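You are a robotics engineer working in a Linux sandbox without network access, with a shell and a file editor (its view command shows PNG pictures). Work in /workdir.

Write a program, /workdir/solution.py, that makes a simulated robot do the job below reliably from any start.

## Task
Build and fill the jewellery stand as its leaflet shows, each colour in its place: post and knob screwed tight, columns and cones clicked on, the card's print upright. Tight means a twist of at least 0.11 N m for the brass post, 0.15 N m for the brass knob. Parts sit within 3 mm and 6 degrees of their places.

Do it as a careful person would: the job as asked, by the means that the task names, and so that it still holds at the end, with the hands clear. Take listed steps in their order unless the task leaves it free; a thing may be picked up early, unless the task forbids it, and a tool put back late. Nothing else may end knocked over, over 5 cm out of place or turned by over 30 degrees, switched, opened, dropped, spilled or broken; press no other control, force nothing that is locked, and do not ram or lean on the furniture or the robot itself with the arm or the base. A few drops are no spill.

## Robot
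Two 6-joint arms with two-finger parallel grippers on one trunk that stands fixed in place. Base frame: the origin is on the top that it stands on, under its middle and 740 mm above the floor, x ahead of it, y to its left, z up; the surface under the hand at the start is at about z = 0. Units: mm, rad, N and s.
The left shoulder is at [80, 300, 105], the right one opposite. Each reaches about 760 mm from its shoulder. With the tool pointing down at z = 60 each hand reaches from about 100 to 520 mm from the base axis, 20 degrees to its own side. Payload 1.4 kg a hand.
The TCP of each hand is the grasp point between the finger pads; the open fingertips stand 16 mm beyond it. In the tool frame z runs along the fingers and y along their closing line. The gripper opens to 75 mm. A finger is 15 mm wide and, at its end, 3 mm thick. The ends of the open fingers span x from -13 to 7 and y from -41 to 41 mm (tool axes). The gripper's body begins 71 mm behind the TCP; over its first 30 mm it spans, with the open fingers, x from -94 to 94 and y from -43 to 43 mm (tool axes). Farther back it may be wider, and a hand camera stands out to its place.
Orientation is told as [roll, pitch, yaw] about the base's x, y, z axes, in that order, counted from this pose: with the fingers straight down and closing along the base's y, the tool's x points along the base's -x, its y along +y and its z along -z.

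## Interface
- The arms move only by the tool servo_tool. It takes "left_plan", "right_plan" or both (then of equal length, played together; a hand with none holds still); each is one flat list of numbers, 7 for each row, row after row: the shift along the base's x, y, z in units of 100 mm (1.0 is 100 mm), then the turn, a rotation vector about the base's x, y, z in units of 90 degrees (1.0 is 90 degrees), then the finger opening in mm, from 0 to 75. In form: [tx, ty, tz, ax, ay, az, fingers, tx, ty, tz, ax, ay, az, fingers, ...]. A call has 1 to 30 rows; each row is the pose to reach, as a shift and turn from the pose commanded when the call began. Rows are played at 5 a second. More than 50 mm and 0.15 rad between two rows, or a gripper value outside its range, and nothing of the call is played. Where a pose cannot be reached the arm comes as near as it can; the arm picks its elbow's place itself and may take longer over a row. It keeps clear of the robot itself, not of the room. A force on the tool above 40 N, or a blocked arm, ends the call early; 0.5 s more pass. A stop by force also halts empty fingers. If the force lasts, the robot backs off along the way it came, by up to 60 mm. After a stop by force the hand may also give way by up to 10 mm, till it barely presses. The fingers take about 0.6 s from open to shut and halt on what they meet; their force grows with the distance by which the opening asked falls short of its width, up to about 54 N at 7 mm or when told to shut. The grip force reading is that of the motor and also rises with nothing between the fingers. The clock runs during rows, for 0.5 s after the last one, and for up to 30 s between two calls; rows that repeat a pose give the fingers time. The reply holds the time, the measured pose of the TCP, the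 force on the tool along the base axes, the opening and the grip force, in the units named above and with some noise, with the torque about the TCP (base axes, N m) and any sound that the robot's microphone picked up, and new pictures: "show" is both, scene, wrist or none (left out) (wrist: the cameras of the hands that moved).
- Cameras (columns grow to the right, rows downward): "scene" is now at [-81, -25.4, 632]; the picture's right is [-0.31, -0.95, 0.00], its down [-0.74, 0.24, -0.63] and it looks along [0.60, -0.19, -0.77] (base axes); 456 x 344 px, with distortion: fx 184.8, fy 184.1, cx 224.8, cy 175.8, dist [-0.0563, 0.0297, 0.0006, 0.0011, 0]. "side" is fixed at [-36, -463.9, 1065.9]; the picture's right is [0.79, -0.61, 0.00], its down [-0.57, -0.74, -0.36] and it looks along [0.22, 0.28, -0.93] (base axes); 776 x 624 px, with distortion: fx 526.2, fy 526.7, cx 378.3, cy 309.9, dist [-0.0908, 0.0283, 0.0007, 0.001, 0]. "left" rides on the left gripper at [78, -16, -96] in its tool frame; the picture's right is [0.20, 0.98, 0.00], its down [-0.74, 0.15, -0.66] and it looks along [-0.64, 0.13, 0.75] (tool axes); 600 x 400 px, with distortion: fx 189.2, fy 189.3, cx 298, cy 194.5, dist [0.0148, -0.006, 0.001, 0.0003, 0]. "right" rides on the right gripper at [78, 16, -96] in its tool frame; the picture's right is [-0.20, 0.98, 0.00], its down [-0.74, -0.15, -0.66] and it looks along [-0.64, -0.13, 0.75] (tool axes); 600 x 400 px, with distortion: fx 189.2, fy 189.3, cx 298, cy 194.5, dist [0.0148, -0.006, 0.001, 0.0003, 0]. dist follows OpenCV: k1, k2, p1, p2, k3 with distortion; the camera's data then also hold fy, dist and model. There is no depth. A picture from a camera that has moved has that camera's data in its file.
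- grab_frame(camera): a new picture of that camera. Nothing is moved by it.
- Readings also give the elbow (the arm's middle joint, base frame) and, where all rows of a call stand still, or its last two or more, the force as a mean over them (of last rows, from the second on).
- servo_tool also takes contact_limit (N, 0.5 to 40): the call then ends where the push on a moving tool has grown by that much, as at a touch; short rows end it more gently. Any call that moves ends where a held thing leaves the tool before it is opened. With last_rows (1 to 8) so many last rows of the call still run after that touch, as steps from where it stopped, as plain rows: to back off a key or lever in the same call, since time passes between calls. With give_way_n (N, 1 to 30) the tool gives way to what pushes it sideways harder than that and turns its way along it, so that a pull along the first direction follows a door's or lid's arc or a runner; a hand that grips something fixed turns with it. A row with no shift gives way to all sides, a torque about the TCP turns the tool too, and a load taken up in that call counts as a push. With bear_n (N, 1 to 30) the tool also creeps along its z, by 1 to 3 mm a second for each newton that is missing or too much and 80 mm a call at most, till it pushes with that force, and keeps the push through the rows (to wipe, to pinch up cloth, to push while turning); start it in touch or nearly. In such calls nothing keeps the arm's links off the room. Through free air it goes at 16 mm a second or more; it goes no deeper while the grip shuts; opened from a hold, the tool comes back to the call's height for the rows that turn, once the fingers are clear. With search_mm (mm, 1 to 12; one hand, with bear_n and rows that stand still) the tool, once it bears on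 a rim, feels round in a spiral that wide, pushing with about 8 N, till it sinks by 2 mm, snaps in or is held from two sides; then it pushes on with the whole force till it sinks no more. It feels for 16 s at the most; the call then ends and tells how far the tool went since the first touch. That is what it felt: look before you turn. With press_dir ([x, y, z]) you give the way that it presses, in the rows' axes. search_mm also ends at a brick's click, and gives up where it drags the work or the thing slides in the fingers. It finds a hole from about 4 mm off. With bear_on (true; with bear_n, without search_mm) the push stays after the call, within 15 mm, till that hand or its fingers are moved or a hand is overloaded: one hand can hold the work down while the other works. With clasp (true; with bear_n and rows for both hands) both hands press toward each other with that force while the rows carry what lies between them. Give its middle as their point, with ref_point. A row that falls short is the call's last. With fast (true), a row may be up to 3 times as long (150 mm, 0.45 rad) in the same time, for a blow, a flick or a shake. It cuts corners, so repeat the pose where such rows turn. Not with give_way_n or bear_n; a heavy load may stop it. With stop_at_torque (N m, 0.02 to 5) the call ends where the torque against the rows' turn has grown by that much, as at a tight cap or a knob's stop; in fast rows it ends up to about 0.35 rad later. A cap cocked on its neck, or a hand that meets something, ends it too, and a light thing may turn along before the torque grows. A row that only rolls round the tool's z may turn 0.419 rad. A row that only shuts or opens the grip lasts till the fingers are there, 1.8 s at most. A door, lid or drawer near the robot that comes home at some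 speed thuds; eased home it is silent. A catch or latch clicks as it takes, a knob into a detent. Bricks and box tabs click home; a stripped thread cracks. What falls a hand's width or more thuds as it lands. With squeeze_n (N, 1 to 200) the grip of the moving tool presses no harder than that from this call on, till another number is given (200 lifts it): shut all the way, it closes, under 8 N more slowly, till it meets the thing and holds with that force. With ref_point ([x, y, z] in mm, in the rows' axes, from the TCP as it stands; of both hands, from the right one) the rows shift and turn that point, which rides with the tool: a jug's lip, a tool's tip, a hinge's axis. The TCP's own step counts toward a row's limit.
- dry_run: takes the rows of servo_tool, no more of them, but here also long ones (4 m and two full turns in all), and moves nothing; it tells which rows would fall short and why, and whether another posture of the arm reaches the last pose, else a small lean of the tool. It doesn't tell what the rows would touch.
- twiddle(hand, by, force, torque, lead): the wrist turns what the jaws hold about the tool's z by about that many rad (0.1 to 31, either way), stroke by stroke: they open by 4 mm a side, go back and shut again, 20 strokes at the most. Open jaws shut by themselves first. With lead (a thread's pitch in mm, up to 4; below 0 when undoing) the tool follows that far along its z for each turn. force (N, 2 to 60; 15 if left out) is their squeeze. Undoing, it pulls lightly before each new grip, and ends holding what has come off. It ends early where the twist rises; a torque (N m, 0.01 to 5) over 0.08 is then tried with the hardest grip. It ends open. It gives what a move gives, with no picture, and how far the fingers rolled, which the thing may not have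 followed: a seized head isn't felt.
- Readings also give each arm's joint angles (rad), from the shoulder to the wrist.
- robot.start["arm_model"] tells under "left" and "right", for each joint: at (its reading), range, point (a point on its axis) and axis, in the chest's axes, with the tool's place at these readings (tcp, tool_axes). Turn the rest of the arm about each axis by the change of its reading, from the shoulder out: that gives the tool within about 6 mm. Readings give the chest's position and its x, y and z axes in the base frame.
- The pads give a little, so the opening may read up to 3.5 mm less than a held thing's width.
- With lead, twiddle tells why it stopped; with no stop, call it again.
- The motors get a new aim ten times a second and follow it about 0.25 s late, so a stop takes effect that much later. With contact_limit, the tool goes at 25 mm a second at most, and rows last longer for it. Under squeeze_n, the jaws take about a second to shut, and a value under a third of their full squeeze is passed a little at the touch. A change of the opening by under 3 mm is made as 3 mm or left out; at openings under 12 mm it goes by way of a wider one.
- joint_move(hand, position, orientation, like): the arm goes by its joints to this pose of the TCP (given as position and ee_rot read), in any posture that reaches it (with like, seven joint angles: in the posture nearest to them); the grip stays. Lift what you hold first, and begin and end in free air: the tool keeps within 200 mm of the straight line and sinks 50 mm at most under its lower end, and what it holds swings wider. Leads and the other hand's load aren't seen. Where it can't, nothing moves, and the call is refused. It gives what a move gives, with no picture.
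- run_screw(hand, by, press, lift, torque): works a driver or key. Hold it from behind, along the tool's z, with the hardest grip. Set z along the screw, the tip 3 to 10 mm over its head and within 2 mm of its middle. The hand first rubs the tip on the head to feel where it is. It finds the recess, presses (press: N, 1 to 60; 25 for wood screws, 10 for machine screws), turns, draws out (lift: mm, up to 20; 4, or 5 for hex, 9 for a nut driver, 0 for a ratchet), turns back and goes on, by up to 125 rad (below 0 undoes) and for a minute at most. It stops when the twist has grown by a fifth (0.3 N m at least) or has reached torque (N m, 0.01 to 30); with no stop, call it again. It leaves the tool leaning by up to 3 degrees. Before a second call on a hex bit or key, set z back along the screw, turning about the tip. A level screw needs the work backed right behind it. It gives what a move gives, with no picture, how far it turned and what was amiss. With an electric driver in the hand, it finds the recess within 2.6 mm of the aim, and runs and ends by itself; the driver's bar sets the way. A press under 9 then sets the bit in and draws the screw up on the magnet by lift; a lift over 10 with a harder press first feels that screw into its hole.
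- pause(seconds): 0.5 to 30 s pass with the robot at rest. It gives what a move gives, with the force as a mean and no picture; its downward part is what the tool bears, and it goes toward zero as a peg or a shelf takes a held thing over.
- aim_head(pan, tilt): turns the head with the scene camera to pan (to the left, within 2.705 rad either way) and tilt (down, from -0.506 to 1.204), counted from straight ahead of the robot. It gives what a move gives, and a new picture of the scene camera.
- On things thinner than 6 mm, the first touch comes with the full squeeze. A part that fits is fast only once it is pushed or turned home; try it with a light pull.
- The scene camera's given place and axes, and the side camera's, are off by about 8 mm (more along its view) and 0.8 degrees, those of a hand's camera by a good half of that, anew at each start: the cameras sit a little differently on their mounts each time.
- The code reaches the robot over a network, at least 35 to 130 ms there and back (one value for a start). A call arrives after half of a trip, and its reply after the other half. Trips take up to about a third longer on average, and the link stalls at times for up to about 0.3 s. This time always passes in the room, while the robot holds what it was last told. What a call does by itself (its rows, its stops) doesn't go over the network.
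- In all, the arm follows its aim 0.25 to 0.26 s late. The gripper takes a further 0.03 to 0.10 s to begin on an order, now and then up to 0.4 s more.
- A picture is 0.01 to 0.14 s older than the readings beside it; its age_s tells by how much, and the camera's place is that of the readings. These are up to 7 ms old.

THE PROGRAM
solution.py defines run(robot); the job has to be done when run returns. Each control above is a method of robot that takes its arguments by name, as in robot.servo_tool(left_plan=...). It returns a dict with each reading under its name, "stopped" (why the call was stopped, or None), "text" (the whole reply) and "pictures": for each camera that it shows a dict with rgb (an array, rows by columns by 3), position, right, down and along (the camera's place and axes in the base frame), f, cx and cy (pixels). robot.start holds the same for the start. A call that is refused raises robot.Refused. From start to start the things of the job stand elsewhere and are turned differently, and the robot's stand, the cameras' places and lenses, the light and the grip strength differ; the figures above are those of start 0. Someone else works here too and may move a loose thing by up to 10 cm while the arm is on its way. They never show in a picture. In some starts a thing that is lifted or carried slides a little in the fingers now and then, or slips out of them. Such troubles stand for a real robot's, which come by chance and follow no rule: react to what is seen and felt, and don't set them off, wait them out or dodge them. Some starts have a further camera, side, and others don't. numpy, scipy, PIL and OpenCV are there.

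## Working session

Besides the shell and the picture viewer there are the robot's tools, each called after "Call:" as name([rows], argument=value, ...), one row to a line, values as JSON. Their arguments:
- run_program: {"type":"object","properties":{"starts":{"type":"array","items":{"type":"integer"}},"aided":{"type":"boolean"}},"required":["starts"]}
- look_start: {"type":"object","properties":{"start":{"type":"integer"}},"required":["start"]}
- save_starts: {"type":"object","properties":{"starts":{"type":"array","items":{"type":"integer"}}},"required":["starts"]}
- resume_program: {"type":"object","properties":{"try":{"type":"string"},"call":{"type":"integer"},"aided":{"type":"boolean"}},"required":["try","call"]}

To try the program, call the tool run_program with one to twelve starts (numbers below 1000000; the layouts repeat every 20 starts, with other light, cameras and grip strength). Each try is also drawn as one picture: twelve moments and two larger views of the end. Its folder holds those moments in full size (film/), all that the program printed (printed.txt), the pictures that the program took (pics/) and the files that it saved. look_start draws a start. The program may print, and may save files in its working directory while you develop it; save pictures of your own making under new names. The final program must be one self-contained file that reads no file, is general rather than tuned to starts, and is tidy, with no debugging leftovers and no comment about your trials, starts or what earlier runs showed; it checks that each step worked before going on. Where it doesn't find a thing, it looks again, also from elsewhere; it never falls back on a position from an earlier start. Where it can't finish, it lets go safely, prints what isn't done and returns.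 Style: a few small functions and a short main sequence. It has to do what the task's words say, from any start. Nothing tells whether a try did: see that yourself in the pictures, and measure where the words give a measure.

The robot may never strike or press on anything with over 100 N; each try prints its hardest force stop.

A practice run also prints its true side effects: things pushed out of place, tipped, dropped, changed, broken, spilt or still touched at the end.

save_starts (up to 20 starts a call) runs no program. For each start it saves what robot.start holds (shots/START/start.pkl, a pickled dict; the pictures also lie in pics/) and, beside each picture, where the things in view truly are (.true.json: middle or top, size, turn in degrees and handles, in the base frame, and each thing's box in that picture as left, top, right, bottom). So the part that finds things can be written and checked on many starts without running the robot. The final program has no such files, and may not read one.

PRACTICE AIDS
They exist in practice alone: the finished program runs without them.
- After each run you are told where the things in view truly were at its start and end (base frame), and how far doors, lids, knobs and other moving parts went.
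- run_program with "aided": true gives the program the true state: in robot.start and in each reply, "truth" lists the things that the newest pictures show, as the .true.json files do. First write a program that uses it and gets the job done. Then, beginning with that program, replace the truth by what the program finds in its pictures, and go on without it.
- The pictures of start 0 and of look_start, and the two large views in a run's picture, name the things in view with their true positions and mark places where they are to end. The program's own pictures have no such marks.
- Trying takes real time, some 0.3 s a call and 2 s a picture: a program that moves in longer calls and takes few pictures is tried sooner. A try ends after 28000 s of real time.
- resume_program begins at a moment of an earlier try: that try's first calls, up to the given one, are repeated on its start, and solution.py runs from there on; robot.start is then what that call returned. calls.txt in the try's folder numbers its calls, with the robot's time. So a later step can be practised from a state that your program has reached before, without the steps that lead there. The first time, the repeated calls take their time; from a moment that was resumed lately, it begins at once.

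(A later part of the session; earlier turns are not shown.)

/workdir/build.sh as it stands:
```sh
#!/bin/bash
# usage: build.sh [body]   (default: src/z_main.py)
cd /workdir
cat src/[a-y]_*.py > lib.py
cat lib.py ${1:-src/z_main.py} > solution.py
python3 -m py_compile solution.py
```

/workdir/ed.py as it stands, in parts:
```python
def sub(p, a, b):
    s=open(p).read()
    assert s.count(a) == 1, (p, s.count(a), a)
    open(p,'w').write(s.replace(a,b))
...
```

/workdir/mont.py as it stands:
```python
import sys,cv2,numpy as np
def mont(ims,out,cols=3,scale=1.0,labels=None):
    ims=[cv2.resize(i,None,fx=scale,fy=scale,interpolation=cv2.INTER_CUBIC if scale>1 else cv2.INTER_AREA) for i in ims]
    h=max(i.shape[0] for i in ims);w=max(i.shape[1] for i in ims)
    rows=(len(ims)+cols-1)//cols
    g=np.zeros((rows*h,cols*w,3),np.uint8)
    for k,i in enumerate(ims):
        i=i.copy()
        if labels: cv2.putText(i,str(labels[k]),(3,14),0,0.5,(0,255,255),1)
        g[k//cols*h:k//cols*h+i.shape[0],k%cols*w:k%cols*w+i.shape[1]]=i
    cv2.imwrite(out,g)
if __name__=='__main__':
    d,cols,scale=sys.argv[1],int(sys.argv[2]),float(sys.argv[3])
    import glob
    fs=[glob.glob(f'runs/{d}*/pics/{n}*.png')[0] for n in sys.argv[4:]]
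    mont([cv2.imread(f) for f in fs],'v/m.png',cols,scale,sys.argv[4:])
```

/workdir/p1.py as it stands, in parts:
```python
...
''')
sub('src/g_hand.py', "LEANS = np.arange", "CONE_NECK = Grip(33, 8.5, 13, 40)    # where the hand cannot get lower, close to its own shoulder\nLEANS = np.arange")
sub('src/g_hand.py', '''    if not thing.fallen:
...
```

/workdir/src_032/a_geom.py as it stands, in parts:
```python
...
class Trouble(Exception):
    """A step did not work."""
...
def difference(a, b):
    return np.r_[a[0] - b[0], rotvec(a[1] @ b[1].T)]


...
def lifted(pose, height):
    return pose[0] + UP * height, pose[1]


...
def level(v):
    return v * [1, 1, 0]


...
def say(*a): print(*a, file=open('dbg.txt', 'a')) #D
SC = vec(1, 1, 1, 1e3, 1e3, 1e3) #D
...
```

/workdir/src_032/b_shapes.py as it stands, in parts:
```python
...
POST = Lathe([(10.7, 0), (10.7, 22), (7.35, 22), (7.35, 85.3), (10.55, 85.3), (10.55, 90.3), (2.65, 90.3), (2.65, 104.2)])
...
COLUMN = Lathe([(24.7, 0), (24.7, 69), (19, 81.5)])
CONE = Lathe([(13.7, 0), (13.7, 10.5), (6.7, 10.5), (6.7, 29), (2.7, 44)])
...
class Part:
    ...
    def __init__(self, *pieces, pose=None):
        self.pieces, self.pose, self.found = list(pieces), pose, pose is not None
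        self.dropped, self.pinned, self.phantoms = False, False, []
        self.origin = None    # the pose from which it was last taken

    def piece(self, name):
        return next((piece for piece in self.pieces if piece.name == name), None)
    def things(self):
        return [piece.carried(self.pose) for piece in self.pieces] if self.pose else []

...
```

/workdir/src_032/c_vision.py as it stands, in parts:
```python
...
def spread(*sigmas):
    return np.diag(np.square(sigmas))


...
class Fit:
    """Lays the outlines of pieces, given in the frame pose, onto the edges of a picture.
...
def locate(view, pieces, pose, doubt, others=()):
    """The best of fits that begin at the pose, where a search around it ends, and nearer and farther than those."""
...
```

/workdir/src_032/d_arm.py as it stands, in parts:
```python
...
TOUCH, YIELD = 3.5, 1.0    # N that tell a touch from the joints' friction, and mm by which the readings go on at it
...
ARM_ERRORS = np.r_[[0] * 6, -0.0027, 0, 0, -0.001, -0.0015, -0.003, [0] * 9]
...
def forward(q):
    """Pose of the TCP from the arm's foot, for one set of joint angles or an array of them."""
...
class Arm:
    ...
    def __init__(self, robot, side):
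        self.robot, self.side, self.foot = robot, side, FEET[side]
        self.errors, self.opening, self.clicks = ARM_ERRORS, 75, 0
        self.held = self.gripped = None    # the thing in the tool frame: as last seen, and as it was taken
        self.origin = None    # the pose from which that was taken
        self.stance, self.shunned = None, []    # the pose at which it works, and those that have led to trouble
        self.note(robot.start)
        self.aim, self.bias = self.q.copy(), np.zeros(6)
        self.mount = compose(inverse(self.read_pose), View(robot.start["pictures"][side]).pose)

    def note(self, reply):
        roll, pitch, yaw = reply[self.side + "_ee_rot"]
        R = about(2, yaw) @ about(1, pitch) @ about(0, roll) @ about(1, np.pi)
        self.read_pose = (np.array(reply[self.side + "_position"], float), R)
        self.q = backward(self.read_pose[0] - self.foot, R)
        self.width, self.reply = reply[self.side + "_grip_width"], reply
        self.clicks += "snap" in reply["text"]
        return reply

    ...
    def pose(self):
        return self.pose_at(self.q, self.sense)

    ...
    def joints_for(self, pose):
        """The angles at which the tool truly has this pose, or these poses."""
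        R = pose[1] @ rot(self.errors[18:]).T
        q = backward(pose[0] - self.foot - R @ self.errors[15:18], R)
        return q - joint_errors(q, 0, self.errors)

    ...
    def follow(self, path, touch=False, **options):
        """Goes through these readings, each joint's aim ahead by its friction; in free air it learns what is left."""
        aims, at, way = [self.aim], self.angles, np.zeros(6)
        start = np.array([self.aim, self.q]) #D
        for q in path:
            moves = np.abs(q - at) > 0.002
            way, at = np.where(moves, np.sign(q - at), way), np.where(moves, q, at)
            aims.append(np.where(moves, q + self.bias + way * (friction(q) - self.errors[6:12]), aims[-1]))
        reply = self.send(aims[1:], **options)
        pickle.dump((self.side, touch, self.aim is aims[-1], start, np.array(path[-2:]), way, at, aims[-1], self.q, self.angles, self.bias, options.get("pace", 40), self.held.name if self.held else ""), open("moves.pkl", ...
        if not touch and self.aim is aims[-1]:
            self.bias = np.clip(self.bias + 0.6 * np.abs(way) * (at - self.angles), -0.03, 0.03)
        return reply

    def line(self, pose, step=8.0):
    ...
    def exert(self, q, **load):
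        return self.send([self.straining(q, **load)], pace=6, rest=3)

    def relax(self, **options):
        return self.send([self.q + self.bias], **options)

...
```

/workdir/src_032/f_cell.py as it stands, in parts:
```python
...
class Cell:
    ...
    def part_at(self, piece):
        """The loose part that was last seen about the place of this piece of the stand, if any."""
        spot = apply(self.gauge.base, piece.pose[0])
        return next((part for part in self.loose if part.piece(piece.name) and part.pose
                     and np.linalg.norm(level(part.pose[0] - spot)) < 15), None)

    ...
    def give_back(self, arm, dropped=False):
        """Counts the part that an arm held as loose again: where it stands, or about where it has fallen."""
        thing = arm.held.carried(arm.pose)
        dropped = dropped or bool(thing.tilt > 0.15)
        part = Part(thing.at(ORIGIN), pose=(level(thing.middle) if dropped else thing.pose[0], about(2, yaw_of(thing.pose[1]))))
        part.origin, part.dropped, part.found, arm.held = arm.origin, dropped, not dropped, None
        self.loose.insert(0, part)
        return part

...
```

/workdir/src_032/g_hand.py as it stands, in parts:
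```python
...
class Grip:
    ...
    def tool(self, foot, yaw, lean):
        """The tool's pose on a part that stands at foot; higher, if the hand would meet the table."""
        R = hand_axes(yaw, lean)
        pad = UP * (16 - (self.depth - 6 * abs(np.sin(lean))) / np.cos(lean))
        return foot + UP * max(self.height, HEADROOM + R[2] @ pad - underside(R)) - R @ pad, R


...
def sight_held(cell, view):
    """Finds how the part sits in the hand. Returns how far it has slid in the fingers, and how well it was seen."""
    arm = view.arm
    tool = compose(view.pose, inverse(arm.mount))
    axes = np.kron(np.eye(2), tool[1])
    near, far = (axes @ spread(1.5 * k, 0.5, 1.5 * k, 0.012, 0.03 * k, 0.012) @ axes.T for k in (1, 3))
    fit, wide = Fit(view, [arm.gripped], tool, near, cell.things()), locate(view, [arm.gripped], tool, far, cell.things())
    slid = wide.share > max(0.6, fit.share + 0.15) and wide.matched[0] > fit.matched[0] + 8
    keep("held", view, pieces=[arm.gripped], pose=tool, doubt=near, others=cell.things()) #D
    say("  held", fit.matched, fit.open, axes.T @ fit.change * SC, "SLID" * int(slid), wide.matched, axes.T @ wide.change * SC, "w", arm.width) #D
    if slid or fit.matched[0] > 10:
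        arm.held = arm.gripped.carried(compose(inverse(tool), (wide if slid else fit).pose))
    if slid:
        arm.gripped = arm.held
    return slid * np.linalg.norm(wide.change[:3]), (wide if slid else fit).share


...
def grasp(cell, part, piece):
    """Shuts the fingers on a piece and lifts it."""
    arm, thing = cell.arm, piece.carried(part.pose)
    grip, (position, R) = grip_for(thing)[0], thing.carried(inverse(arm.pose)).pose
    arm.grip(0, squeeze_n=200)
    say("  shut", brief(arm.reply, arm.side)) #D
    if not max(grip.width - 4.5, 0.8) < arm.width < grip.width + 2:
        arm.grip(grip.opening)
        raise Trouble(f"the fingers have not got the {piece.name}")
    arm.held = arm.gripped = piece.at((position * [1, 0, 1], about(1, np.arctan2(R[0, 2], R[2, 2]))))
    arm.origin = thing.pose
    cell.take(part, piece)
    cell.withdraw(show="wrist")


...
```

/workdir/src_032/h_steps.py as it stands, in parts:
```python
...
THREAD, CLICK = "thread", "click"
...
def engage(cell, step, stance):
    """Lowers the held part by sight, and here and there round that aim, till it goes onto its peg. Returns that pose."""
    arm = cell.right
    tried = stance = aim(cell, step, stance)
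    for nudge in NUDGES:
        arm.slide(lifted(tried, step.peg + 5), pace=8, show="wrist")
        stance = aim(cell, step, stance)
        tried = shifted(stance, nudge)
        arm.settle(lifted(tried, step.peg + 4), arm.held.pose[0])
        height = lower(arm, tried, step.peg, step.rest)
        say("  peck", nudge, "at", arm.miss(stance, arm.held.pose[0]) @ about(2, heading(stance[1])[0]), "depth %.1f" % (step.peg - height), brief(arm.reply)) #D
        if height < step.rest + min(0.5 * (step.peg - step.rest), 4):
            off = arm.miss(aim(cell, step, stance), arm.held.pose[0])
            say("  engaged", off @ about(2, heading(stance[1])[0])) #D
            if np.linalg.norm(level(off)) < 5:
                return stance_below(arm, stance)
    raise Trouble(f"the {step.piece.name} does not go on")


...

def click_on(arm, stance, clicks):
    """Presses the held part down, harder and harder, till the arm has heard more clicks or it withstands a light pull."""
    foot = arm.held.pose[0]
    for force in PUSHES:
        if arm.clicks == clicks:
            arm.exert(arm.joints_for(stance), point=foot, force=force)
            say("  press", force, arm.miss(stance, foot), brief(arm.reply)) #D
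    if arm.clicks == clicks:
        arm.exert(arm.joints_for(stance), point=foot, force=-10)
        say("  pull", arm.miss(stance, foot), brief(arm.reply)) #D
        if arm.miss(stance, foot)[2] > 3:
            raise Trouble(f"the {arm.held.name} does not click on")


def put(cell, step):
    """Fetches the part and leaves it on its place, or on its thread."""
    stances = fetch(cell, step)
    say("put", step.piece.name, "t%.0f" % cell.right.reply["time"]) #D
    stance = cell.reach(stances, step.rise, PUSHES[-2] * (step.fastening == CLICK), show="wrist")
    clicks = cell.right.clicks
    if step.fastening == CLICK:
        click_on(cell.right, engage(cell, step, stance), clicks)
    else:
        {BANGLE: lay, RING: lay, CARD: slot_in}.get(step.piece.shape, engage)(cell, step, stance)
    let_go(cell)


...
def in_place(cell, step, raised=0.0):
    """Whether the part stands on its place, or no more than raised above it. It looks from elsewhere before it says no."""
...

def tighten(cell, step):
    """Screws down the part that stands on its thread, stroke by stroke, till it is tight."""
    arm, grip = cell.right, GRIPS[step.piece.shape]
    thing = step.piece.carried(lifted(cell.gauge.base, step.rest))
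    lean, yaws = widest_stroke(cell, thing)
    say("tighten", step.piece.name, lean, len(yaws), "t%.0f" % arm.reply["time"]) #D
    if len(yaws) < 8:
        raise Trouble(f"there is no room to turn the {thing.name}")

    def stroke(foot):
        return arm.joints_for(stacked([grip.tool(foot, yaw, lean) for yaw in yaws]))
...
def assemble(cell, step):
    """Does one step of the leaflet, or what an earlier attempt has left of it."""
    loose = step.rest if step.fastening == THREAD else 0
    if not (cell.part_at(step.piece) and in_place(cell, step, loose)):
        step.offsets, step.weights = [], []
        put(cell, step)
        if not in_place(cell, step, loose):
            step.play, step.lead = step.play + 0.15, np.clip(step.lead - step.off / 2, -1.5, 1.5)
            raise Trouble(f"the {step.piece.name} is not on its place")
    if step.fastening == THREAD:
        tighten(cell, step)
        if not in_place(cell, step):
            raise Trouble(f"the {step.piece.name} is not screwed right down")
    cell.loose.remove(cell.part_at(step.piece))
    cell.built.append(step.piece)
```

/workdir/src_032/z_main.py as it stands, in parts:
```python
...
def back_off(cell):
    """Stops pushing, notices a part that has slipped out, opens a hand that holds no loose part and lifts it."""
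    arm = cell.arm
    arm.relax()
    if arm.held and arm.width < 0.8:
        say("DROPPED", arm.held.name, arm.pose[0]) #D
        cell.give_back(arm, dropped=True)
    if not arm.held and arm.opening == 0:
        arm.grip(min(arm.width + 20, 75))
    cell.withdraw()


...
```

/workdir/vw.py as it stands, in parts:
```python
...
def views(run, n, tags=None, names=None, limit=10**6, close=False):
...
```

```bash
cd /workdir && cat vw.py; ./build.sh; cat > an8.py <<'E'
import os,sys,glob
os.environ['OMP_NUM_THREADS']='1'
from vw import *
for d in sorted(sum((glob.glob(f'runs/{r}_start*') for r in sys.argv[1:]),[])):
    run,n=d[5:].split('_start')
    for v in views(run,n,['held']):
        k=v.k; tool=k['pose']; g=k['pieces'][0]
        fit=Fit(v,[g],tool,k['doubt'],k['others'])
        if fit.share>0.8: continue
        axes=np.kron(np.eye(2),tool[1])
        far=axes@spread(4.5,.5,4.5,.012,.09,.012)@axes.T
        wide=locate(v,[g],tool,far,k['others'])
        opts=[]
        for down in (8,16,24,32):
            f=Fit(v,[g],lifted(tool,-down),far,k['others'])
            opts.append((f.matched[0],down,f))
        m,down,f=max(opts,key=lambda o:o[0])
        best=max(fit.matched[0],wide.matched[0])
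        if m>best+3:
            print(d[5:],g.name,'t%.0f'%v.t,'near',fit.matched,fit.open,'wide',wide.matched,wide.open,'down',down,f.matched,f.open,axes.T@difference(f.pose,tool)*SC,flush=True)
E
timeout 550 python3 an8.py 033 > an8a.txt 2>&1 & cd /workdir; timeout 550 python3 an8.py 031 032 > an8b.txt 2>&1; wait; cat an8a.txt an8b.txt
```

```text
import lib, pickle, glob, sys
from lib import *
from mont import mont
def unflat(x):
    if isinstance(x, tuple) and len(x) == 5 and isinstance(x[0], str):
        return Thing(x[1], getattr(lib, x[2][0]) if x[2] else OTHER[x[1]], x[3], *x[4])
    return [unflat(y) for y in x] if isinstance(x, list) else x
OTHER = {t.name: t.shape for t in surroundings()}; OTHER['unseen parts'] = Block(1, 1, 0, 1)
def views(run, n, tags=None, names=None, limit=10**6, close=False):
    out, f = [], open(f'runs/{run}_start{n}/views.pkl', 'rb')
    while True:
        try: tag, t, pic, pose, free, k = pickle.load(f)
        except EOFError: return out
        if len(out) >= limit: return out
        if tags and tag not in tags: continue
        if names and not ('pieces' in k and any(x in k['pieces'][0][1] for x in ([names] if isinstance(names, str) else names))): continue
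        if close and np.ndim(k.get('doubt', 0)) == 0 and k.get('doubt', 0) >= 10: continue
        pic['rgb'] = cv2.imdecode(pic['rgb'], 1); v = View(pic, pose); v.free = cv2.imdecode(free, 0).astype(np.float32)
        v.tag, v.t, v.k = tag, t, {a: unflat(b) for a, b in k.items()}
        v.name = v.k['pieces'][0].name if 'pieces' in v.k else ''
        out.append(v)
def crop(v, sets, z=4, size=110, at=None, gain=1.0):
    """sets: list of (things, colour)"""
    t = sets[0][0][0] if sets else None
    c = v.project(apply(t.pose, UP * t.shape.height / 2)) if at is None else at
    x0, y0 = int(np.clip(c[0] - size / 2, 0, 600 - size)), int(np.clip(c[1] - size / 2, 0, 400 - size))
    im = cv2.resize(np.uint8(np.clip(v.picture['rgb'][y0:y0 + size, x0:x0 + size, ::-1] * gain, 0, 255)), None, fx=z, fy=z, interpolation=cv2.INTER_CUBIC)
    for things, col in sets:
        for t in things:
            for a in v.project(t.outline(v.pose[0], 2.5)[0]):
                if abs(a).max() < 2000: cv2.circle(im, tuple(np.round((a - [x0, y0] + .5) * z - .5).astype(int)), 1, col, -1)
    return im
def show(V, z=4, size=110, cols=3, fit=True):
    ims = []
    for v in V:
        k = v.k; sets = [([p.carried(k['pose']) for p in k['pieces']], (0, 0, 255))]
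        if fit:
            d = k['doubt'] if np.ndim(k['doubt']) else spread(k['doubt'], k['doubt'], min(k['doubt'], 3), .004, .004, k['doubt'] / 200)
            f = locate(v, k['pieces'], k['pose'], d, k['others']); sets.append(([p.carried(f.pose) for p in k['pieces']], (0, 255, 0)))
        ims.append(crop(v, sets, z, size))
    mont(ims, 'v/m.png', cols, 1, ['%s %s t%.0f' % (v.tag, v.name, v.t) for v in V])
if __name__ == '__main__':
    run, n, tag, name = sys.argv[1:5]; a = [int(x) for x in sys.argv[5:]] + [0, 6, 4, 110, 3, 1][len(sys.argv) - 5:]
    V = views(run, n, [tag], name)
    print(len(V)); show(V[a[0]:a[1]], a[2], a[3], a[4], a[5])
033_start60 white bangle t1047 near [34] [97] wide [40] [97] down 24 [49] [211] [ 18.2   0.5  12.   15.2  71.7 -14.8]
033_start61 red bangle t870 near [169] [219] wide [169] [219] down 8 [173] [223] [ 0.1  0.9  1.6 15.9 -5.9 -3.2]
033_start61 white bangle t1248 near [55] [181] wide [56] [178] down 16 [67] [293] [   5.2    0.6   19.7   -1.7 -130.8   -0.5]
033_start63 teal ring t1785 near [35] [44] wide [36] [44] down 8 [41] [53] [  0.4  -0.5   2.5  -0.4 -74.7   0.4]
033_start63 teal ring t1786 near [36] [46] wide [38] [46] down 8 [43] [54] [  0.1  -0.2   2.9   1.9 -84.6  -0. ]
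033_start64 column t1198 near [78] [129] wide [80] [129] down 16 [157] [158] [  5.2  -0.1  25.1 -12.9 -50.3   2.9]
033_start64 column t1200 near [78] [128] wide [78] [128] down 16 [158] [160] [  5.3  -0.   25.  -12.  -51.1   3.2]
033_start64 column t1211 near [67] [128] wide [66] [129] down 16 [157] [159] [  5.5  -0.   24.7 -12.  -41.9   3.4]
033_start64 column t1222 near [77] [128] wide [80] [129] down 16 [157] [160] [  5.7  -0.   24.6 -12.1 -32.9   3.7]
033_start64 column t1234 near [85] [129] wide [82] [129] down 16 [157] [159] [  5.8  -0.   24.6 -11.7 -24.    3.6]
033_start64 column t1245 near [78] [130] wide [77] [129] down 16 [157] [158] [  6.   -0.1  24.5 -11.5  -5.9   3.9]
033_start65 blue bangle t1664 near [172] [234] wide [173] [234] down 16 [195] [259] [-1.2 -0.2  1.6 -9.5  7.5 -0.3]
033_start65 yellow bangle t1811 near [139] [189] wide [146] [189] down 8 [152] [206] [ -2.6  -0.3   4.1   1.8 -35.1   0.1]
033_start65 pink ring t2444 near [30] [48] wide [30] [49] down 8 [34] [53] [-3.  -0.5  5.7  0.4 65.1  0.9]
033_start66 card t1754 near [52] [69] wide [53] [71] down 24 [57] [79] [   0.8   -1.1   15.8    2.  -115.9  -22.6]
033_start68 post t180 near [115] [150] wide [117] [148] down 8 [121] [152] [  4.7  -0.1   3.2  14.6 -69.2  -4.6]
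033_start68 dish t408 near [108] [136] wide [110] [139] down 16 [115] [210] [   0.4   -0.8    9.5   -4.1 -235.7    0.9]
033_start68 white bangle t1294 near [34] [130] wide [35] [128] down 16 [58] [215] [  8.8   0.1  17.1   0.2 -11.6   0.2]
033_start69 white bangle t1318 near [60] [160] wide [63] [162] down 16 [72] [214] [ -8.8  -0.4  26.3  -0.8 105.7   1. ]
033_start69 card t2034 near [53] [70] wide [52] [70] down 24 [59] [79] [   4.5   -1.1   14.5   32.  -185.3   -9.8]
031_start141 dish t329 near [105] [143] wide [108] [148] down 8 [140] [198] [  -0.8   -0.9    8.1   16.4 -201.5   -0.3]
031_start141 card t1573 near [49] [66] wide [46] [65] down 32 [59] [112] [ 11.3   0.7  29.8 -52.3 -37.8  10.4]
031_start143 white bangle t1020 near [30] [60] wide [32] [52] down 24 [38] [201] [ 15.8   0.6  15.3  11.5  40.4 -14.2]
031_start145 post t104 near [103] [147] wide [103] [145] down 8 [109] [151] [  4.6  -0.5   6.1  -4.8 -86.1   1.3]
031_start145 blue bangle t867 near [182] [241] wide [181] [241] down 16 [195] [260] [ -0.5  -0.4   1.3 -19.6   5.9   0. ]
031_start145 white bangle t1035 near [152] [229] wide [148] [227] down 8 [158] [236] [-2.2 -0.8  5.1  5.  57.9 -0.8]
031_start145 white bangle t1041 near [120] [190] wide [136] [246] down 8 [142] [277] [  -4.6    0.4   12.5   -9.9 -182.7   -1.5]
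031_start146 white bangle t1042 near [107] [206] wide [104] [201] down 8 [114] [234] [  1.2  -0.3   3.   -6.7 -69.4   0.3]
031_start146 pink ring t1434 near [34] [47] wide [33] [45] down 8 [38] [53] [  1.   -0.5   1.7   1.6 -92.2   0.5]
031_start152 dish t370 near [27] [82] wide [28] [83] down 24 [35] [166] [   9.4   -0.9   22.6   12.1 -152.2   -1. ]
031_start152 card t1714 near [39] [51] wide [46] [67] down 8 [52] [62] [  1.2  -0.2   6.8   8.4 -43.2  20.4]
031_start153 post t104 near [116] [148] wide [114] [144] down 8 [121] [153] [  4.8  -0.4   3.7  10.5 -67.1  -3.1]
031_start153 pink ring t1436 near [34] [45] wide [33] [44] down 8 [43] [53] [  0.7  -0.4   2.   -2.  -87.    1.1]
031_start153 pink ring t1437 near [33] [44] wide [33] [42] down 8 [45] [52] [ -0.7  -0.3   4.1  -1.5 -97.1   0.8]
031_start153 card t1560 near [30] [42] wide [30] [42] down 8 [40] [55] [  6.3  -0.1   8.    4.4 -37.   14.6]
031_start156 white bangle t998 near [54] [147] wide [53] [148] down 24 [75] [281] [   5.3   -0.6   21.2   11.8 -103.5   -0.6]
031_start159 red bangle t807 near [149] [187] wide [151] [190] down 8 [155] [189] [ -2.   -0.8   3.8 -12.5  -5.8   3. ]
031_start159 white bangle t1035 near [59] [184] wide [59] [164] down 24 [67] [239] [  -2.3    0.1   33.3    4.6 -219.2    0.3]
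032_start142 dish t317 near [107] [151] wide [124] [162] down 8 [133] [199] [  -0.8   -0.7    8.1   18.1 -195.4    0.3]
032_start142 pink ring t1441 near [27] [45] wide [28] [45] down 8 [34] [53] [-2.6 -0.3  5.5  1.7 75.2  0. ]
032_start144 blue bangle t921 near [73] [95] wide [75] [96] down 16 [79] [102] [-1.4 -0.8  3.1 -3.2 -3.7  1.5]
032_start144 yellow bangle t970 near [145] [210] wide [151] [228] down 8 [155] [227] [ -0.8   0.1   5.    7.3 -40.2  -1.2]
032_start144 purple bangle t1265 near [89] [114] wide [88] [114] down 16 [94] [116] [-0.9 -0.7  2.5 -7.  13.7  1. ]
032_start144 pink ring t1674 near [34] [50] wide [43] [56] down 8 [49] [63] [  1.   -0.5   2.3   1.  -98.2   0.8]
032_start149 purple bangle t1284 near [88] [110] wide [86] [108] down 16 [93] [116] [ -2.4  -0.7   2.3 -12.6  20.8   1.4]
032_start149 pink ring t1607 near [41] [59] wide [42] [63] down 8 [46] [65] [  0.9  -0.9   1.1   3.  -67.5   0.7]
032_start150 blue bangle t839 near [180] [227] wide [180] [227] down 8 [184] [231] [ -0.6  -1.1   1.2 -18.4 -20.2   0.9]
032_start150 blue bangle t840 near [177] [227] wide [178] [227] down 8 [183] [231] [ -0.6  -1.1   1.1 -17.  -19.8   0.8]
032_start154 red bangle t804 near [230] [299] wide [230] [297] down 8 [236] [304] [-1.6 -0.2  2.5  8.9 -9.2  2.3]
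032_start154 white bangle t1027 near [137] [236] wide [138] [234] down 8 [144] [228] [ 0.  -0.6  3.6  4.4 74.  -0.3]
032_start155 yellow bangle t902 near [137] [198] wide [140] [198] down 8 [144] [214] [ -2.1  -0.3   3.6   2.  -42.3   0.3]
032_start155 pink ring t1545 near [30] [49] wide [35] [51] down 8 [39] [53] [  1.   -0.8   2.1   0.  -64.5   1.2]
032_start158 card t1557 near [39] [70] wide [39] [69] down 24 [47] [111] [ 10.6   0.3  21.6 -35.  197.  -14.2]
```

```bash
cd /workdir && cat ed.py x14.py x9.py; grep -h "settled" runs/03[123]_start*/dbg.txt | python3 -c "
import sys,re,numpy as np
A=np.array([[float(x) for x in re.findall(r'-?\d+\.?\d*',l)] for l in sys.stdin])
print(len(A),(np.abs(A[:,3:]).max(1)>=29).sum(),(A[:,2]>4).sum(), np.sort(A[:,2])[-25:])"
```

```text
def sub(p, a, b):
    s=open(p).read()
    assert s.count(a) == 1, (p, s.count(a), a)
    open(p,'w').write(s.replace(a,b))
def between(p, a, b, new):
    s=open(p).read(); i=s.index(a); j=s.index(b, i) if b else len(s)
    open(p,'w').write(s[:i]+new+s[j:])


_send, _rng, _seen = Arm.send, [], []


def send(self, aims, pace=40.0, rest=1, **options):
    if not _rng:
        _rng.append(np.random.default_rng(int(sum(self.robot.start["right_position"]) ** 2 * 7)))
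    rng = _rng[0]
    if self.held and self.held.shape is not CARD and pace == 40 and self.origin is not (_seen or [None])[-1]:
        rows = spaced([self.aim] + aims, pace)
        if len(rows) > 7:
            _seen.append(self.origin)
            if rng.random() < 0.2:
                k = int(rng.integers(2, min(len(rows) - 2, 12)))
                plan = self.plan(rows[:k + 2])
                key = self.side + "_plan"
                for i in range(k - 1, k + 2):
                    plan[key][7 * i + 6] = min(self.width + 16, 75)
                self.note(self.robot.servo_tool(**plan))
                self.aim = rows[k + 1]
                if self.reply["stopped"]:
                    self.forget_aim()
                self.opening = min(self.width + 16, 75)
                _send(self, [self.aim], rest=3)
                self.opening = 0
                _send(self, [self.aim], rest=5, show="scene")
                T = [(t["name"], np.round(t["centre"]).tolist(), t.get("tilt")) for t in self.reply.get("truth", []) if self.held.name in t["name"]]
                say("INJECT", self.held.name, self.side, self.pose[0], "w", self.width, T, "t%.0f" % self.reply["time"])
                raise Trouble("injected")
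    return _send(self, aims, pace, rest, **options)


Arm.send = send
import os, traceback
def drop(cell, step, rng):
    pick(cell, step); arm = cell.arm
    things = cell.things()
    spots = np.array(list(itertools.product(np.arange(150, 460, 15), np.arange(-600, 150, 15), [0.0])))
    gaps = np.min([t.distance(spots + UP * 5) for t in things], 0)
    ok = spots[(gaps > 50) & (abs(np.linalg.norm(spots - arm.foot, axis=1) - 300) < 90)]
    spot = ok[rng.integers(len(ok))]; yaw = np.arctan2(*(spot - arm.foot)[1::-1])
    lean = rng.uniform(.7, 1.2)
    cell.reach([(spot + UP * h, hand_axes(yaw + d, lean)) for h in (rng.uniform(90, 130), 150) for d in (rng.uniform(-1, 1), 0)])
    say("DROP", step.piece.name, arm.pose[0], "t%.0f" % arm.reply["time"])
    arm.grip(75); cell.give_back(arm, dropped=True)
def run(robot):
    cell = Cell(robot); rng = np.random.default_rng(int(sum(robot.start["right_position"]) ** 2))
    S = {s.piece.name: s for s in leaflet_steps()}
    try:
        persist(cell, Cell.survey, attempts=2)
        for name in ['knob', 'cone', 'column', ['post', 'dish', 'gold ring'][rng.integers(3)]]:
            try:
                persist(cell, drop, S[name], rng, attempts=2)
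                persist(cell, fetch, S[name], attempts=4)
                say("GOT", name, "t%.0f" % cell.arm.reply["time"], "cpu %.0f" % __import__("time").process_time())
                persist(cell, set_aside, attempts=1)
            except Trouble as t:
                say("FAILED", name, t); persist(cell, finish, attempts=2)
        persist(cell, finish, attempts=2)
    except Exception: say("CRASH", traceback.format_exc()[-900:])
    say("END", "t%.0f" % cell.arm.reply["time"], "cpu %.0f" % __import__("time").process_time())
2728 8 6 [ 3.   3.   3.   3.   3.   3.   3.1  3.1  3.2  3.2  3.2  3.2  3.3  3.3
  3.3  3.4  3.5  3.6  3.6  4.2 16.2 16.3 16.9 17.4 17.5]
```

```bash
cd /workdir && cat > e1.py <<'E'
from ed import *
D,F,G,H,Z,B=('src/%s.py'%n for n in 'd_arm f_cell g_hand h_steps z_main b_shapes'.split())
# a click that was heard makes the part fast
sub(D,'''self.errors, self.opening, self.clicks = ARM_ERRORS, 75, 0
''','''self.errors, self.opening = ARM_ERRORS, 75
        self.clicked = False    # whether a click was heard since it last took something
''')
sub(D,'''self.clicks += "snap" in reply["text"]''','''self.clicked |= "snap" in reply["text"]''')
sub(D,'''        if not touch and self.aim is aims[-1]:
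            self.bias =''','''        if not touch and self.aim is aims[-1]:
            if reply[self.side + "_force"][2] > 3 * TOUCH and difference(forward(self.angles), forward(at))[2] > 6:
                raise Trouble("something holds the hand up")
            self.bias =''')
sub(B,'''        self.origin = None    # the pose from which it was last taken
''','''        self.origin = None    # the pose from which it was last taken
        self.fast = False     # whether it is fixed to the base, and must not be lifted again
''')
sub(F,'''        part.origin, part.dropped, part.found, arm.held = arm.origin, dropped, not dropped, None
''','''        part.origin, part.dropped, part.found, part.fast, arm.held = arm.origin, dropped, not dropped, arm.clicked, None
''')
sub(G,'''    arm.origin = thing.pose
''','''    arm.origin, arm.clicked = thing.pose, False
''')
sub(H,'''def click_on(arm, stance, clicks):
    """Presses the held part down, harder and harder, till the arm has heard more clicks or it withstands a light pull."""''',
'''def click_on(arm, stance):
    """Presses the held part down, harder and harder, till it is heard to click or withstands a light pull."""''')
sub(H,'''        if arm.clicks == clicks:
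            arm.exert(arm.joints_for(stance), point=foot, force=force)''','''        if not arm.clicked:
            arm.exert(arm.joints_for(stance), point=foot, force=force)''')
sub(H,'''    if arm.clicks == clicks:
''','''    if not arm.clicked:
''')
sub(H,'''            raise Trouble(f"the {arm.held.name} does not click on")
''','''            raise Trouble(f"the {arm.held.name} does not click on")
        arm.clicked = True
''')
sub(H,'''    clicks = cell.right.clicks
''','')
sub(H,'engage(cell, step, stance), clicks)','engage(cell, step, stance))')
sub(H,'''        if height < step.rest + min(0.5 * (step.peg - step.rest), 4):
''','''        if arm.clicked or height < step.rest + min(0.5 * (step.peg - step.rest), 4):
''')
sub(H,'''            if np.linalg.norm(level(off)) < 5:
''','''            if arm.clicked or np.linalg.norm(level(off)) < 5:
''')
sub(H,'''    loose = step.rest if step.fastening == THREAD else 0
    if not (cell.part_at(step.piece) and in_place(cell, step, loose)):
''','''    loose, part = step.rest * (step.fastening == THREAD), cell.part_at(step.piece)
    if not (part and (part.fast or in_place(cell, step, loose))):
''')
sub(H,'''        tighten(cell, step)
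        if not''','''        tighten(cell, step)
        cell.part_at(step.piece).fast = True
        if not''')
sub(Z,'''    """Stops pushing, notices a part that has slipped out, opens a hand that holds no loose part and lifts it."""
    arm = cell.arm
    arm.relax()
    if arm.held and arm.width < 0.8:
        say("DROPPED", arm.held.name, arm.pose[0]) #D
        cell.give_back(arm, dropped=True)
''','''    """Stops pushing, notices a part that has slipped out or clicked on, opens a hand that holds no loose part and lifts it."""
    arm = cell.arm
    arm.relax()
    if arm.held and (arm.clicked or arm.width < 0.8):
        say("DROPPED", arm.held.name, arm.pose[0], arm.clicked) #D
        cell.give_back(arm, dropped=not arm.clicked)
''')
# long slides
sub(G,'''    fit, wide = Fit(view, [arm.gripped], tool, near, cell.things()), locate(view, [arm.gripped], tool, far, cell.things())
''','''    fit = Fit(view, [arm.gripped], tool, near, cell.things())
    sunk = (0, 14, 26) if fit.share < 0.8 else (0,)
    wide = max((locate(view, [arm.gripped], lifted(tool, -depth), far, cell.things()) for depth in sunk),
               key=lambda other: other.share * other.matched[0])
''')
sub(G,'''axes.T @ wide.change * SC, "w"''','''axes.T @ difference(wide.pose, tool) * SC, "w"''')
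sub(G,'''np.linalg.norm(wide.change[:3]), (wide''','''np.linalg.norm(wide.pose[0] - tool[0]), (wide''')
E
python3 e1.py && ./build.sh && grep -n "clicks" src/*.py; cat > an8.py <<'E'
import os,sys,glob
os.environ['OMP_NUM_THREADS']='1'
from vw import *
for d in sorted(sum((glob.glob(f'runs/{r}_start*') for r in sys.argv[1:]),[])):
    run,n=d[5:].split('_start')
    for v in views(run,n,['held']):
        k=v.k; tool=k['pose']; g=k['pieces'][0]
        fit=Fit(v,[g],tool,k['doubt'],k['others'])
        if fit.share>=0.8: continue
        axes=np.kron(np.eye(2),tool[1])
        far=axes@spread(4.5,.5,4.5,.012,.09,.012)@axes.T
        W=[locate(v,[g],lifted(tool,-x),far,k['others']) for x in (0,14,26)]
        wide=max(W,key=lambda o:o.share*o.matched[0])
        sl=lambda w: w.share > max(0.6, fit.share + 0.15) and w.matched[0] > fit.matched[0] + 8
        if sl(wide) or sl(W[0]):
            print(d[5:],g.name,'t%.0f'%v.t,'near',fit.matched,fit.open,'old',sl(W[0]),W[0].matched,W[0].open,'new',sl(wide),W.index(wide),wide.matched,wide.open,axes.T@difference(wide.pose,tool)*SC,flush=True)
E
timeout 550 python3 an8.py 033 026 027 > an8a.txt 2>&1 & cd /workdir; timeout 550 python3 an8.py 031 032 030 > an8b.txt 2>&1; wait; cat an8a.txt an8b.txt
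```

```text
src/h_steps.py:6:PUSHES = (15, 21, 27, 33)    # N, tried in turn till a part clicks
Traceback (most recent call last):
  File "/workdir/an8.py", line 6, in <module>
    for v in views(run,n,['held']):
             ~~~~~^^^^^^^^^^^^^^^^
  File "/workdir/vw.py", line 10, in views
    out, f = [], open(f'runs/{run}_start{n}/views.pkl', 'rb')
                 ~~~~^^^^^^^^^^^^^^^^^^^^^^^^^^^^^^^^^^^^^^^^
FileNotFoundError: [Errno 2] No such file or directory: 'runs/026_start102/views.pkl'
031_start146 column t694 near [66] [138] old True [176] [176] new True 0 [176] [176] [ 15.4  -0.4  23.1   1.7 -94.6  -0.6]
031_start151 red bangle t764 near [15] [83] old True [51] [73] new True 1 [52] [71] [ -7.2  -0.7   3.9   1.5 -17.    1.2]
031_start153 knob t411 near [13] [53] old True [50] [58] new True 1 [56] [65] [  2.1  -0.7   6.1   3.3 -11.4  -0.8]
031_start156 teal ring t1511 near [15] [21] old False [51] [61] new True 2 [56] [61] [-12.    0.2  17.4  -2.7 402.2   2. ]
031_start156 teal ring t1512 near [11] [21] old True [50] [61] new True 0 [50] [61] [ -9.1   0.6  12.8  -6.3 424.2   3.2]
031_start159 blue bangle t889 near [67] [101] old True [88] [106] new True 0 [88] [106] [   4.1    0.    -6.6   -1.5 -141.3    0.1]
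032_start155 pink ring t1546 near [31] [48] old True [41] [51] new True 1 [46] [55] [  0.7  -1.    2.6   1.4 -69.6   1.3]
032_start157 column t658 near [62] [133] old True [150] [150] new True 0 [150] [150] [  3.5  -0.3  14.   -8.9 -10.2   1.5]
032_start158 dish t348 near [78] [123] old False [129] [165] new True 2 [136] [166] [  -5.4   -1.7   10.8    8.7 -132.6    0.2]
032_start158 card t1560 near [28] [56] old False [38] [60] new True 1 [41] [62] [ -3.2  -0.3   8.2  -6.4 178.7 -20.1]
```

```bash
cd /workdir && cat > e2.py <<'E'
from ed import *
G='src/g_hand.py'
sub(G,'sunk = (0, 14, 26) if fit.share < 0.8 else (0,)','sunk = (0, 14, 28) if fit.share < 0.8 and arm.held.shape in (POST, COLUMN, CONE) else (0,)')
E
python3 e2.py; sed -i "s/        if fit.share>=0.8: continue/        if fit.share>=0.8 or g.shape not in (POST,COLUMN,CONE): continue/; s/(0,14,26)/(0,14,28)/; s/    run,n=d\[5:\].split('_start')/    run,n=d[5:].split('_start')\n    if not os.path.exists(d+'\/views.pkl'): continue/; s/if sl(wide) or sl(W\[0\]):/if True:/" an8.py; ./build.sh; timeout 550 python3 an8.py 033 027 > an8a.txt 2>&1 & cd /workdir; timeout 550 python3 an8.py 031 032 > an8b.txt 2>&1; wait; cat an8a.txt an8b.txt | cut -c1-170 | awk 'NR<=70'
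```

```text
033_start61 post t124 near [125] [159] old False [132] [157] new False 0 [132] [157] [ 4.2  0.1 -2.3  0.5 41.1 -0.3]
033_start61 post t143 near [119] [155] old False [139] [157] new False 0 [139] [157] [ 4.3  0.3 -4.2  4.6 94.3 -3.8]
033_start62 post t108 near [99] [136] old False [95] [135] new False 0 [95] [135] [  0.6  -1.1  -2.6   5.8 -25.1  -1.3]
033_start64 post t113 near [113] [151] old False [109] [150] new False 0 [109] [150] [  1.   -0.5  -3.4  12.  -11.3  -4.8]
033_start64 column t1198 near [78] [129] old False [80] [129] new True 1 [157] [158] [  5.2  -0.1  25.  -12.8 -50.6   2.9]
033_start64 column t1200 near [78] [128] old False [78] [128] new True 1 [158] [160] [  5.3  -0.   24.9 -11.9 -51.4   3.1]
033_start64 column t1211 near [67] [128] old False [66] [129] new True 1 [157] [159] [  5.5  -0.   24.7 -12.  -41.9   3.4]
033_start64 column t1222 near [77] [128] old False [80] [129] new True 1 [157] [160] [  5.7  -0.   24.6 -12.1 -32.9   3.6]
033_start64 column t1234 near [85] [129] old False [82] [129] new True 1 [157] [159] [  5.8  -0.   24.5 -11.8 -24.    3.6]
033_start64 column t1245 near [78] [130] old False [77] [129] new True 2 [157] [158] [  5.9  -0.1  24.6 -11.2  -5.3   4.3]
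033_start65 post t104 near [113] [147] old False [110] [144] new False 0 [110] [144] [  3.   -0.3  -0.2 -10.2 -42.5   3.8]
033_start66 column t762 near [103] [140] old True [141] [142] new True 0 [141] [142] [  4.9  -0.5   6.1  -1.2 -39.4   1. ]
033_start67 post t108 near [126] [161] old False [125] [158] new False 0 [125] [158] [  4.4  -0.3  -5.8  -4.3 -23.1   2.7]
033_start68 post t180 near [115] [150] old False [117] [148] new False 0 [117] [148] [  3.3  -0.   -2.6   8.  -32.3  -2.9]
033_start69 post t112 near [106] [140] old False [105] [137] new False 0 [105] [137] [  4.   -0.1  -0.9 -10.3 -49.9   4.9]
031_start143 post t106 near [121] [152] old False [123] [153] new False 0 [123] [153] [  2.3  -0.3  -1.5  11.7 -26.8  -5.4]
031_start143 column t714 near [107] [139] old False [145] [164] new False 0 [145] [164] [-0.8 -0.5  1.3 -1.2 54.   0.5]
031_start145 post t104 near [103] [147] old False [103] [145] new False 1 [110] [154] [  4.7  -0.5   8.1  -3.2 -94.2   0.7]
031_start146 column t694 near [66] [138] old True [176] [176] new True 0 [176] [176] [ 15.4  -0.4  23.1   1.7 -94.6  -0.6]
031_start151 post t102 near [116] [149] old False [116] [144] new False 0 [116] [144] [  2.3  -0.8  -3.5 -22.6 -10.4   9.3]
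031_start153 post t104 near [116] [148] old False [114] [144] new False 0 [114] [144] [  2.6  -0.4  -3.1  -0.3 -17.2   0.5]
031_start156 post t103 near [121] [159] old False [122] [160] new False 0 [122] [160] [  3.1  -0.3  -3.   11.5 -40.9  -6.7]
031_start159 column t703 near [104] [133] old False [104] [133] new False 0 [104] [133] [-0.2 -0.6 -0.4  4.5 -1.1 -2.3]
032_start142 post t109 near [114] [143] old False [114] [142] new False 0 [114] [142] [ 0.4 -0.6 -2.  -2.  -7.9 -0.2]
032_start142 column t691 near [102] [128] old False [102] [128] new False 0 [102] [128] [ 0.1 -0.1  0.1  6.2  1.9 -1.9]
032_start144 post t112 near [110] [140] old False [109] [138] new False 0 [109] [138] [  2.8  -0.2  -4.2 -22.3 -27.1   8.5]
032_start144 cone t1476 near [10] [13] old False [11] [14] new False 1 [13] [17] [-10.1   0.1  10.7   0.2  11.3   0.2]
032_start149 post t109 near [107] [142] old False [103] [139] new False 0 [103] [139] [  2.8  -0.2  -1.6   2.9 -35.1  -1.3]
032_start154 column t743 near [105] [133] old False [105] [133] new False 0 [105] [133] [-0.2 -0.3  0.1  5.5  5.8 -2.2]
032_start157 post t103 near [91] [128] old False [108] [140] new False 0 [108] [140] [  2.7  -0.4   3.8  -9.  -51.7   1.1]
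032_start157 column t658 near [62] [133] old True [150] [150] new True 0 [150] [150] [  3.5  -0.3  14.   -8.9 -10.2   1.5]
032_start158 post t108 near [120] [166] old False [121] [161] new False 0 [121] [161] [  4.1  -0.2  -3.5   6.5 -86.8  -4.4]
```

```bash
cd /workdir && for s in 62 67; do echo == $s; grep -n "TROUBLE\|DROPPED\|INJECT\|END\|^put\|^pick\|^aside\|found post" runs/033_start$s/dbg.txt | cut -c1-200 | head -24; done
```

```text
== 62
81:pick post right [ 241.  -626.3    6.3] tilt 0.00 cost 0.0 t97
90:put post t108
92:INJECT post right [ 393.5 -324.5  187.2] w 0.0 [] t114
93:TROUBLE Trouble('injected') t114
94:DROPPED post [ 393.7 -325.2  187.5]
98:  found post [ 449.4 -474.2    9. ] [(46, 0.79, 89, 0), (32, 0.74, 79, 5), (31, 0.71, 79, 5), (25, 0.65, 92, 11), (9, 0.57, 92, 110), (7, 0.56, 101, 95)]
101:  found post [ 450.1 -475.3   10.1] [(106, 0.9, 89, 0), (106, 0.77, 89, 3), (106, 0.77, 89, 4), (104, 0.9, 89, 2), (82, 0.9, 92, 9), (81, 0.9, 92, 9)]
102:pick post right [ 450.1 -475.3   10.1] tilt 1.56 cost 129.4 t146
103:TROUBLE Trouble('the arm finds no way') t146
107:  found post [ 450.3 -474.6    7.7] [(49, 0.8, 88, 0), (48, 0.81, 89, 2), (35, 0.75, 80, 7), (20, 0.59, 95, 16), (10, 0.57, 100, 96), (10, 0.55, 91, 90)]
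110:  found post [ 450.4 -476.1    6.9] [(97, 0.86, 88, 0), (96, 0.75, 89, 3), (96, 0.75, 89, 4), (93, 0.85, 89, 4), (76, 0.7, 84, 6), (75, 0.81, 93, 8)]
111:pick post right [ 450.4 -476.1    6.9] tilt 1.53 cost 128.3 t204
112:TROUBLE Trouble('the arm finds no way') t204
117:  found post [ 415.5 -556.7    9.3] [(25, 0.7, 73, 0), (24, 0.7, 77, 5)]
120:  found post [ 439.  -472.9   31.9] [(82, 0.78, 104, 0), (82, 0.73, 111, 10), (23, 0.78, 74, 92), (22, 0.78, 74, 92), (21, 0.78, 74, 92), (19, 0.7, 91, 107)]
121:pick post right [ 439.  -472.9   31.9] tilt 1.81 cost 141.4 t280
122:TROUBLE Trouble('the arm finds no way') t280
126:  found post [ 430.9 -469.    27.6] [(18, 0.6, 100, 0), (12, 0.58, 96, 89), (11, 0.58, 101, 88), (10, 0.57, 69, 108)]
129:  found post [ 438.7 -472.5   28.5] [(99, 0.77, 104, 0), (84, 0.7, 104, 3), (77, 0.77, 110, 11), (26, 0.66, 90, 108), (26, 0.66, 90, 108), (16, 0.65, 72, 91)]
130:pick post right [ 438.7 -472.5   28.5] tilt 1.81 cost 141.9 t337
131:TROUBLE Trouble('the arm finds no way') t337
136:  found post [ 414.6 -556.8    9.2] [(28, 0.72, 73, 0), (27, 0.72, 73, 0), (16, 0.6, 88, 2)]
139:  found post [ 413.8 -558.1    8.7] [(21, 0.74, 73, 0), (21, 0.69, 91, 17), (21, 0.72, 73, 0), (17, 0.65, 72, 1), (17, 0.7, 89, 16), (11, 0.7, 87, 15)]
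140:pick post right [ 413.8 -558.1    8.7] tilt 1.27 cost 116.9 t419
== 67
81:pick post right [ 427.  -665.5    8.4] tilt 0.02 cost 2.4 t94
90:put post t108
92:INJECT post right [ 416.3 -299.9  229.8] w 0.0 [] t115
93:TROUBLE Trouble('injected') t115
94:DROPPED post [ 416.3 -299.9  230. ]
99:  found post [ 433.1 -425.8    8.3] [(78, 0.91, 88, 0), (77, 0.91, 88, 0), (66, 0.92, 78, 3), (51, 0.79, 106, 29), (18, 0.6, 108, 94), (18, 0.6, 108, 94)]
102:  found post [ 432.2 -426.    11.9] [(204, 0.96, 91, 0), (202, 0.96, 91, 0), (193, 0.93, 89, 4), (193, 0.93, 88, 3), (192, 0.94, 90, 3), (178, 0.94, 85, 2)]
103:pick post right [ 432.2 -426.    11.9] tilt 1.59 cost 115.7 t169
104:TROUBLE Trouble('the arm finds no way') t169
109:  found post [ 432.7 -426.    11. ] [(70, 0.87, 91, 0), (70, 0.87, 91, 1), (69, 0.87, 90, 1), (65, 0.88, 96, 12), (60, 0.88, 93, 7), (45, 0.82, 65, 8)]
112:  found post [ 433.  -426.    11.4] [(197, 0.96, 91, 0), (196, 0.91, 89, 3), (196, 0.97, 91, 0), (194, 0.97, 90, 0), (193, 0.9, 88, 2), (177, 0.97, 92, 3)]
113:pick post right [ 433.  -426.    11.4] tilt 1.58 cost 115.7 t239
114:TROUBLE Trouble('the arm finds no way') t239
120:  found post [ 450.1 -340.3    8.7] [(17, 0.6, 74, 0), (13, 0.55, 88, 2)]
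123:  found post [ 443.6 -324.1   26.6] [(26, 0.57, 100, 0), (23, 0.56, 88, 18), (2, 0.6, 75, 19), (-2, 0.65, 75, 23), (-3, 0.65, 75, 24)]
124:pick post right [ 443.6 -324.1   26.6] tilt 1.75 cost 121.5 t338
125:TROUBLE Trouble('the arm finds no way') t338
130:  found post [ 420.7 -419.2   32.1] [(54, 0.76, 106, 0), (27, 0.62, 90, 89), (23, 0.63, 91, 103), (21, 0.61, 96, 102), (13, 0.57, 106, 83)]
133:  found post [ 424.3 -422.2   29.8] [(116, 0.71, 105, 0), (29, 0.56, 92, 90), (28, 0.59, 86, 107), (27, 0.55, 104, 98), (19, 0.62, 75, 101), (17, 0.59, 100, 89)]
134:pick post right [ 424.3 -422.2   29.8] tilt 1.84 cost 122.7 t416
135:TROUBLE Trouble('the arm finds no way') t416
140:  found post [ 453.1 -327.4    4.3] [(17, 0.61, 76, 0), (13, 0.57, 90, 9), (10, 0.56, 118, 114)]
143:  found post [ 450.9 -320.7   11.6] [(46, 0.57, 90, 0), (36, 0.55, 89, 0), (32, 0.58, 79, 7), (26, 0.63, 93, 10), (18, 0.61, 79, 5), (-2, 0.64, 77, 18)]
144:pick post right [ 450.9 -320.7   11.6] tilt 1.58 cost 118.6 t500
```

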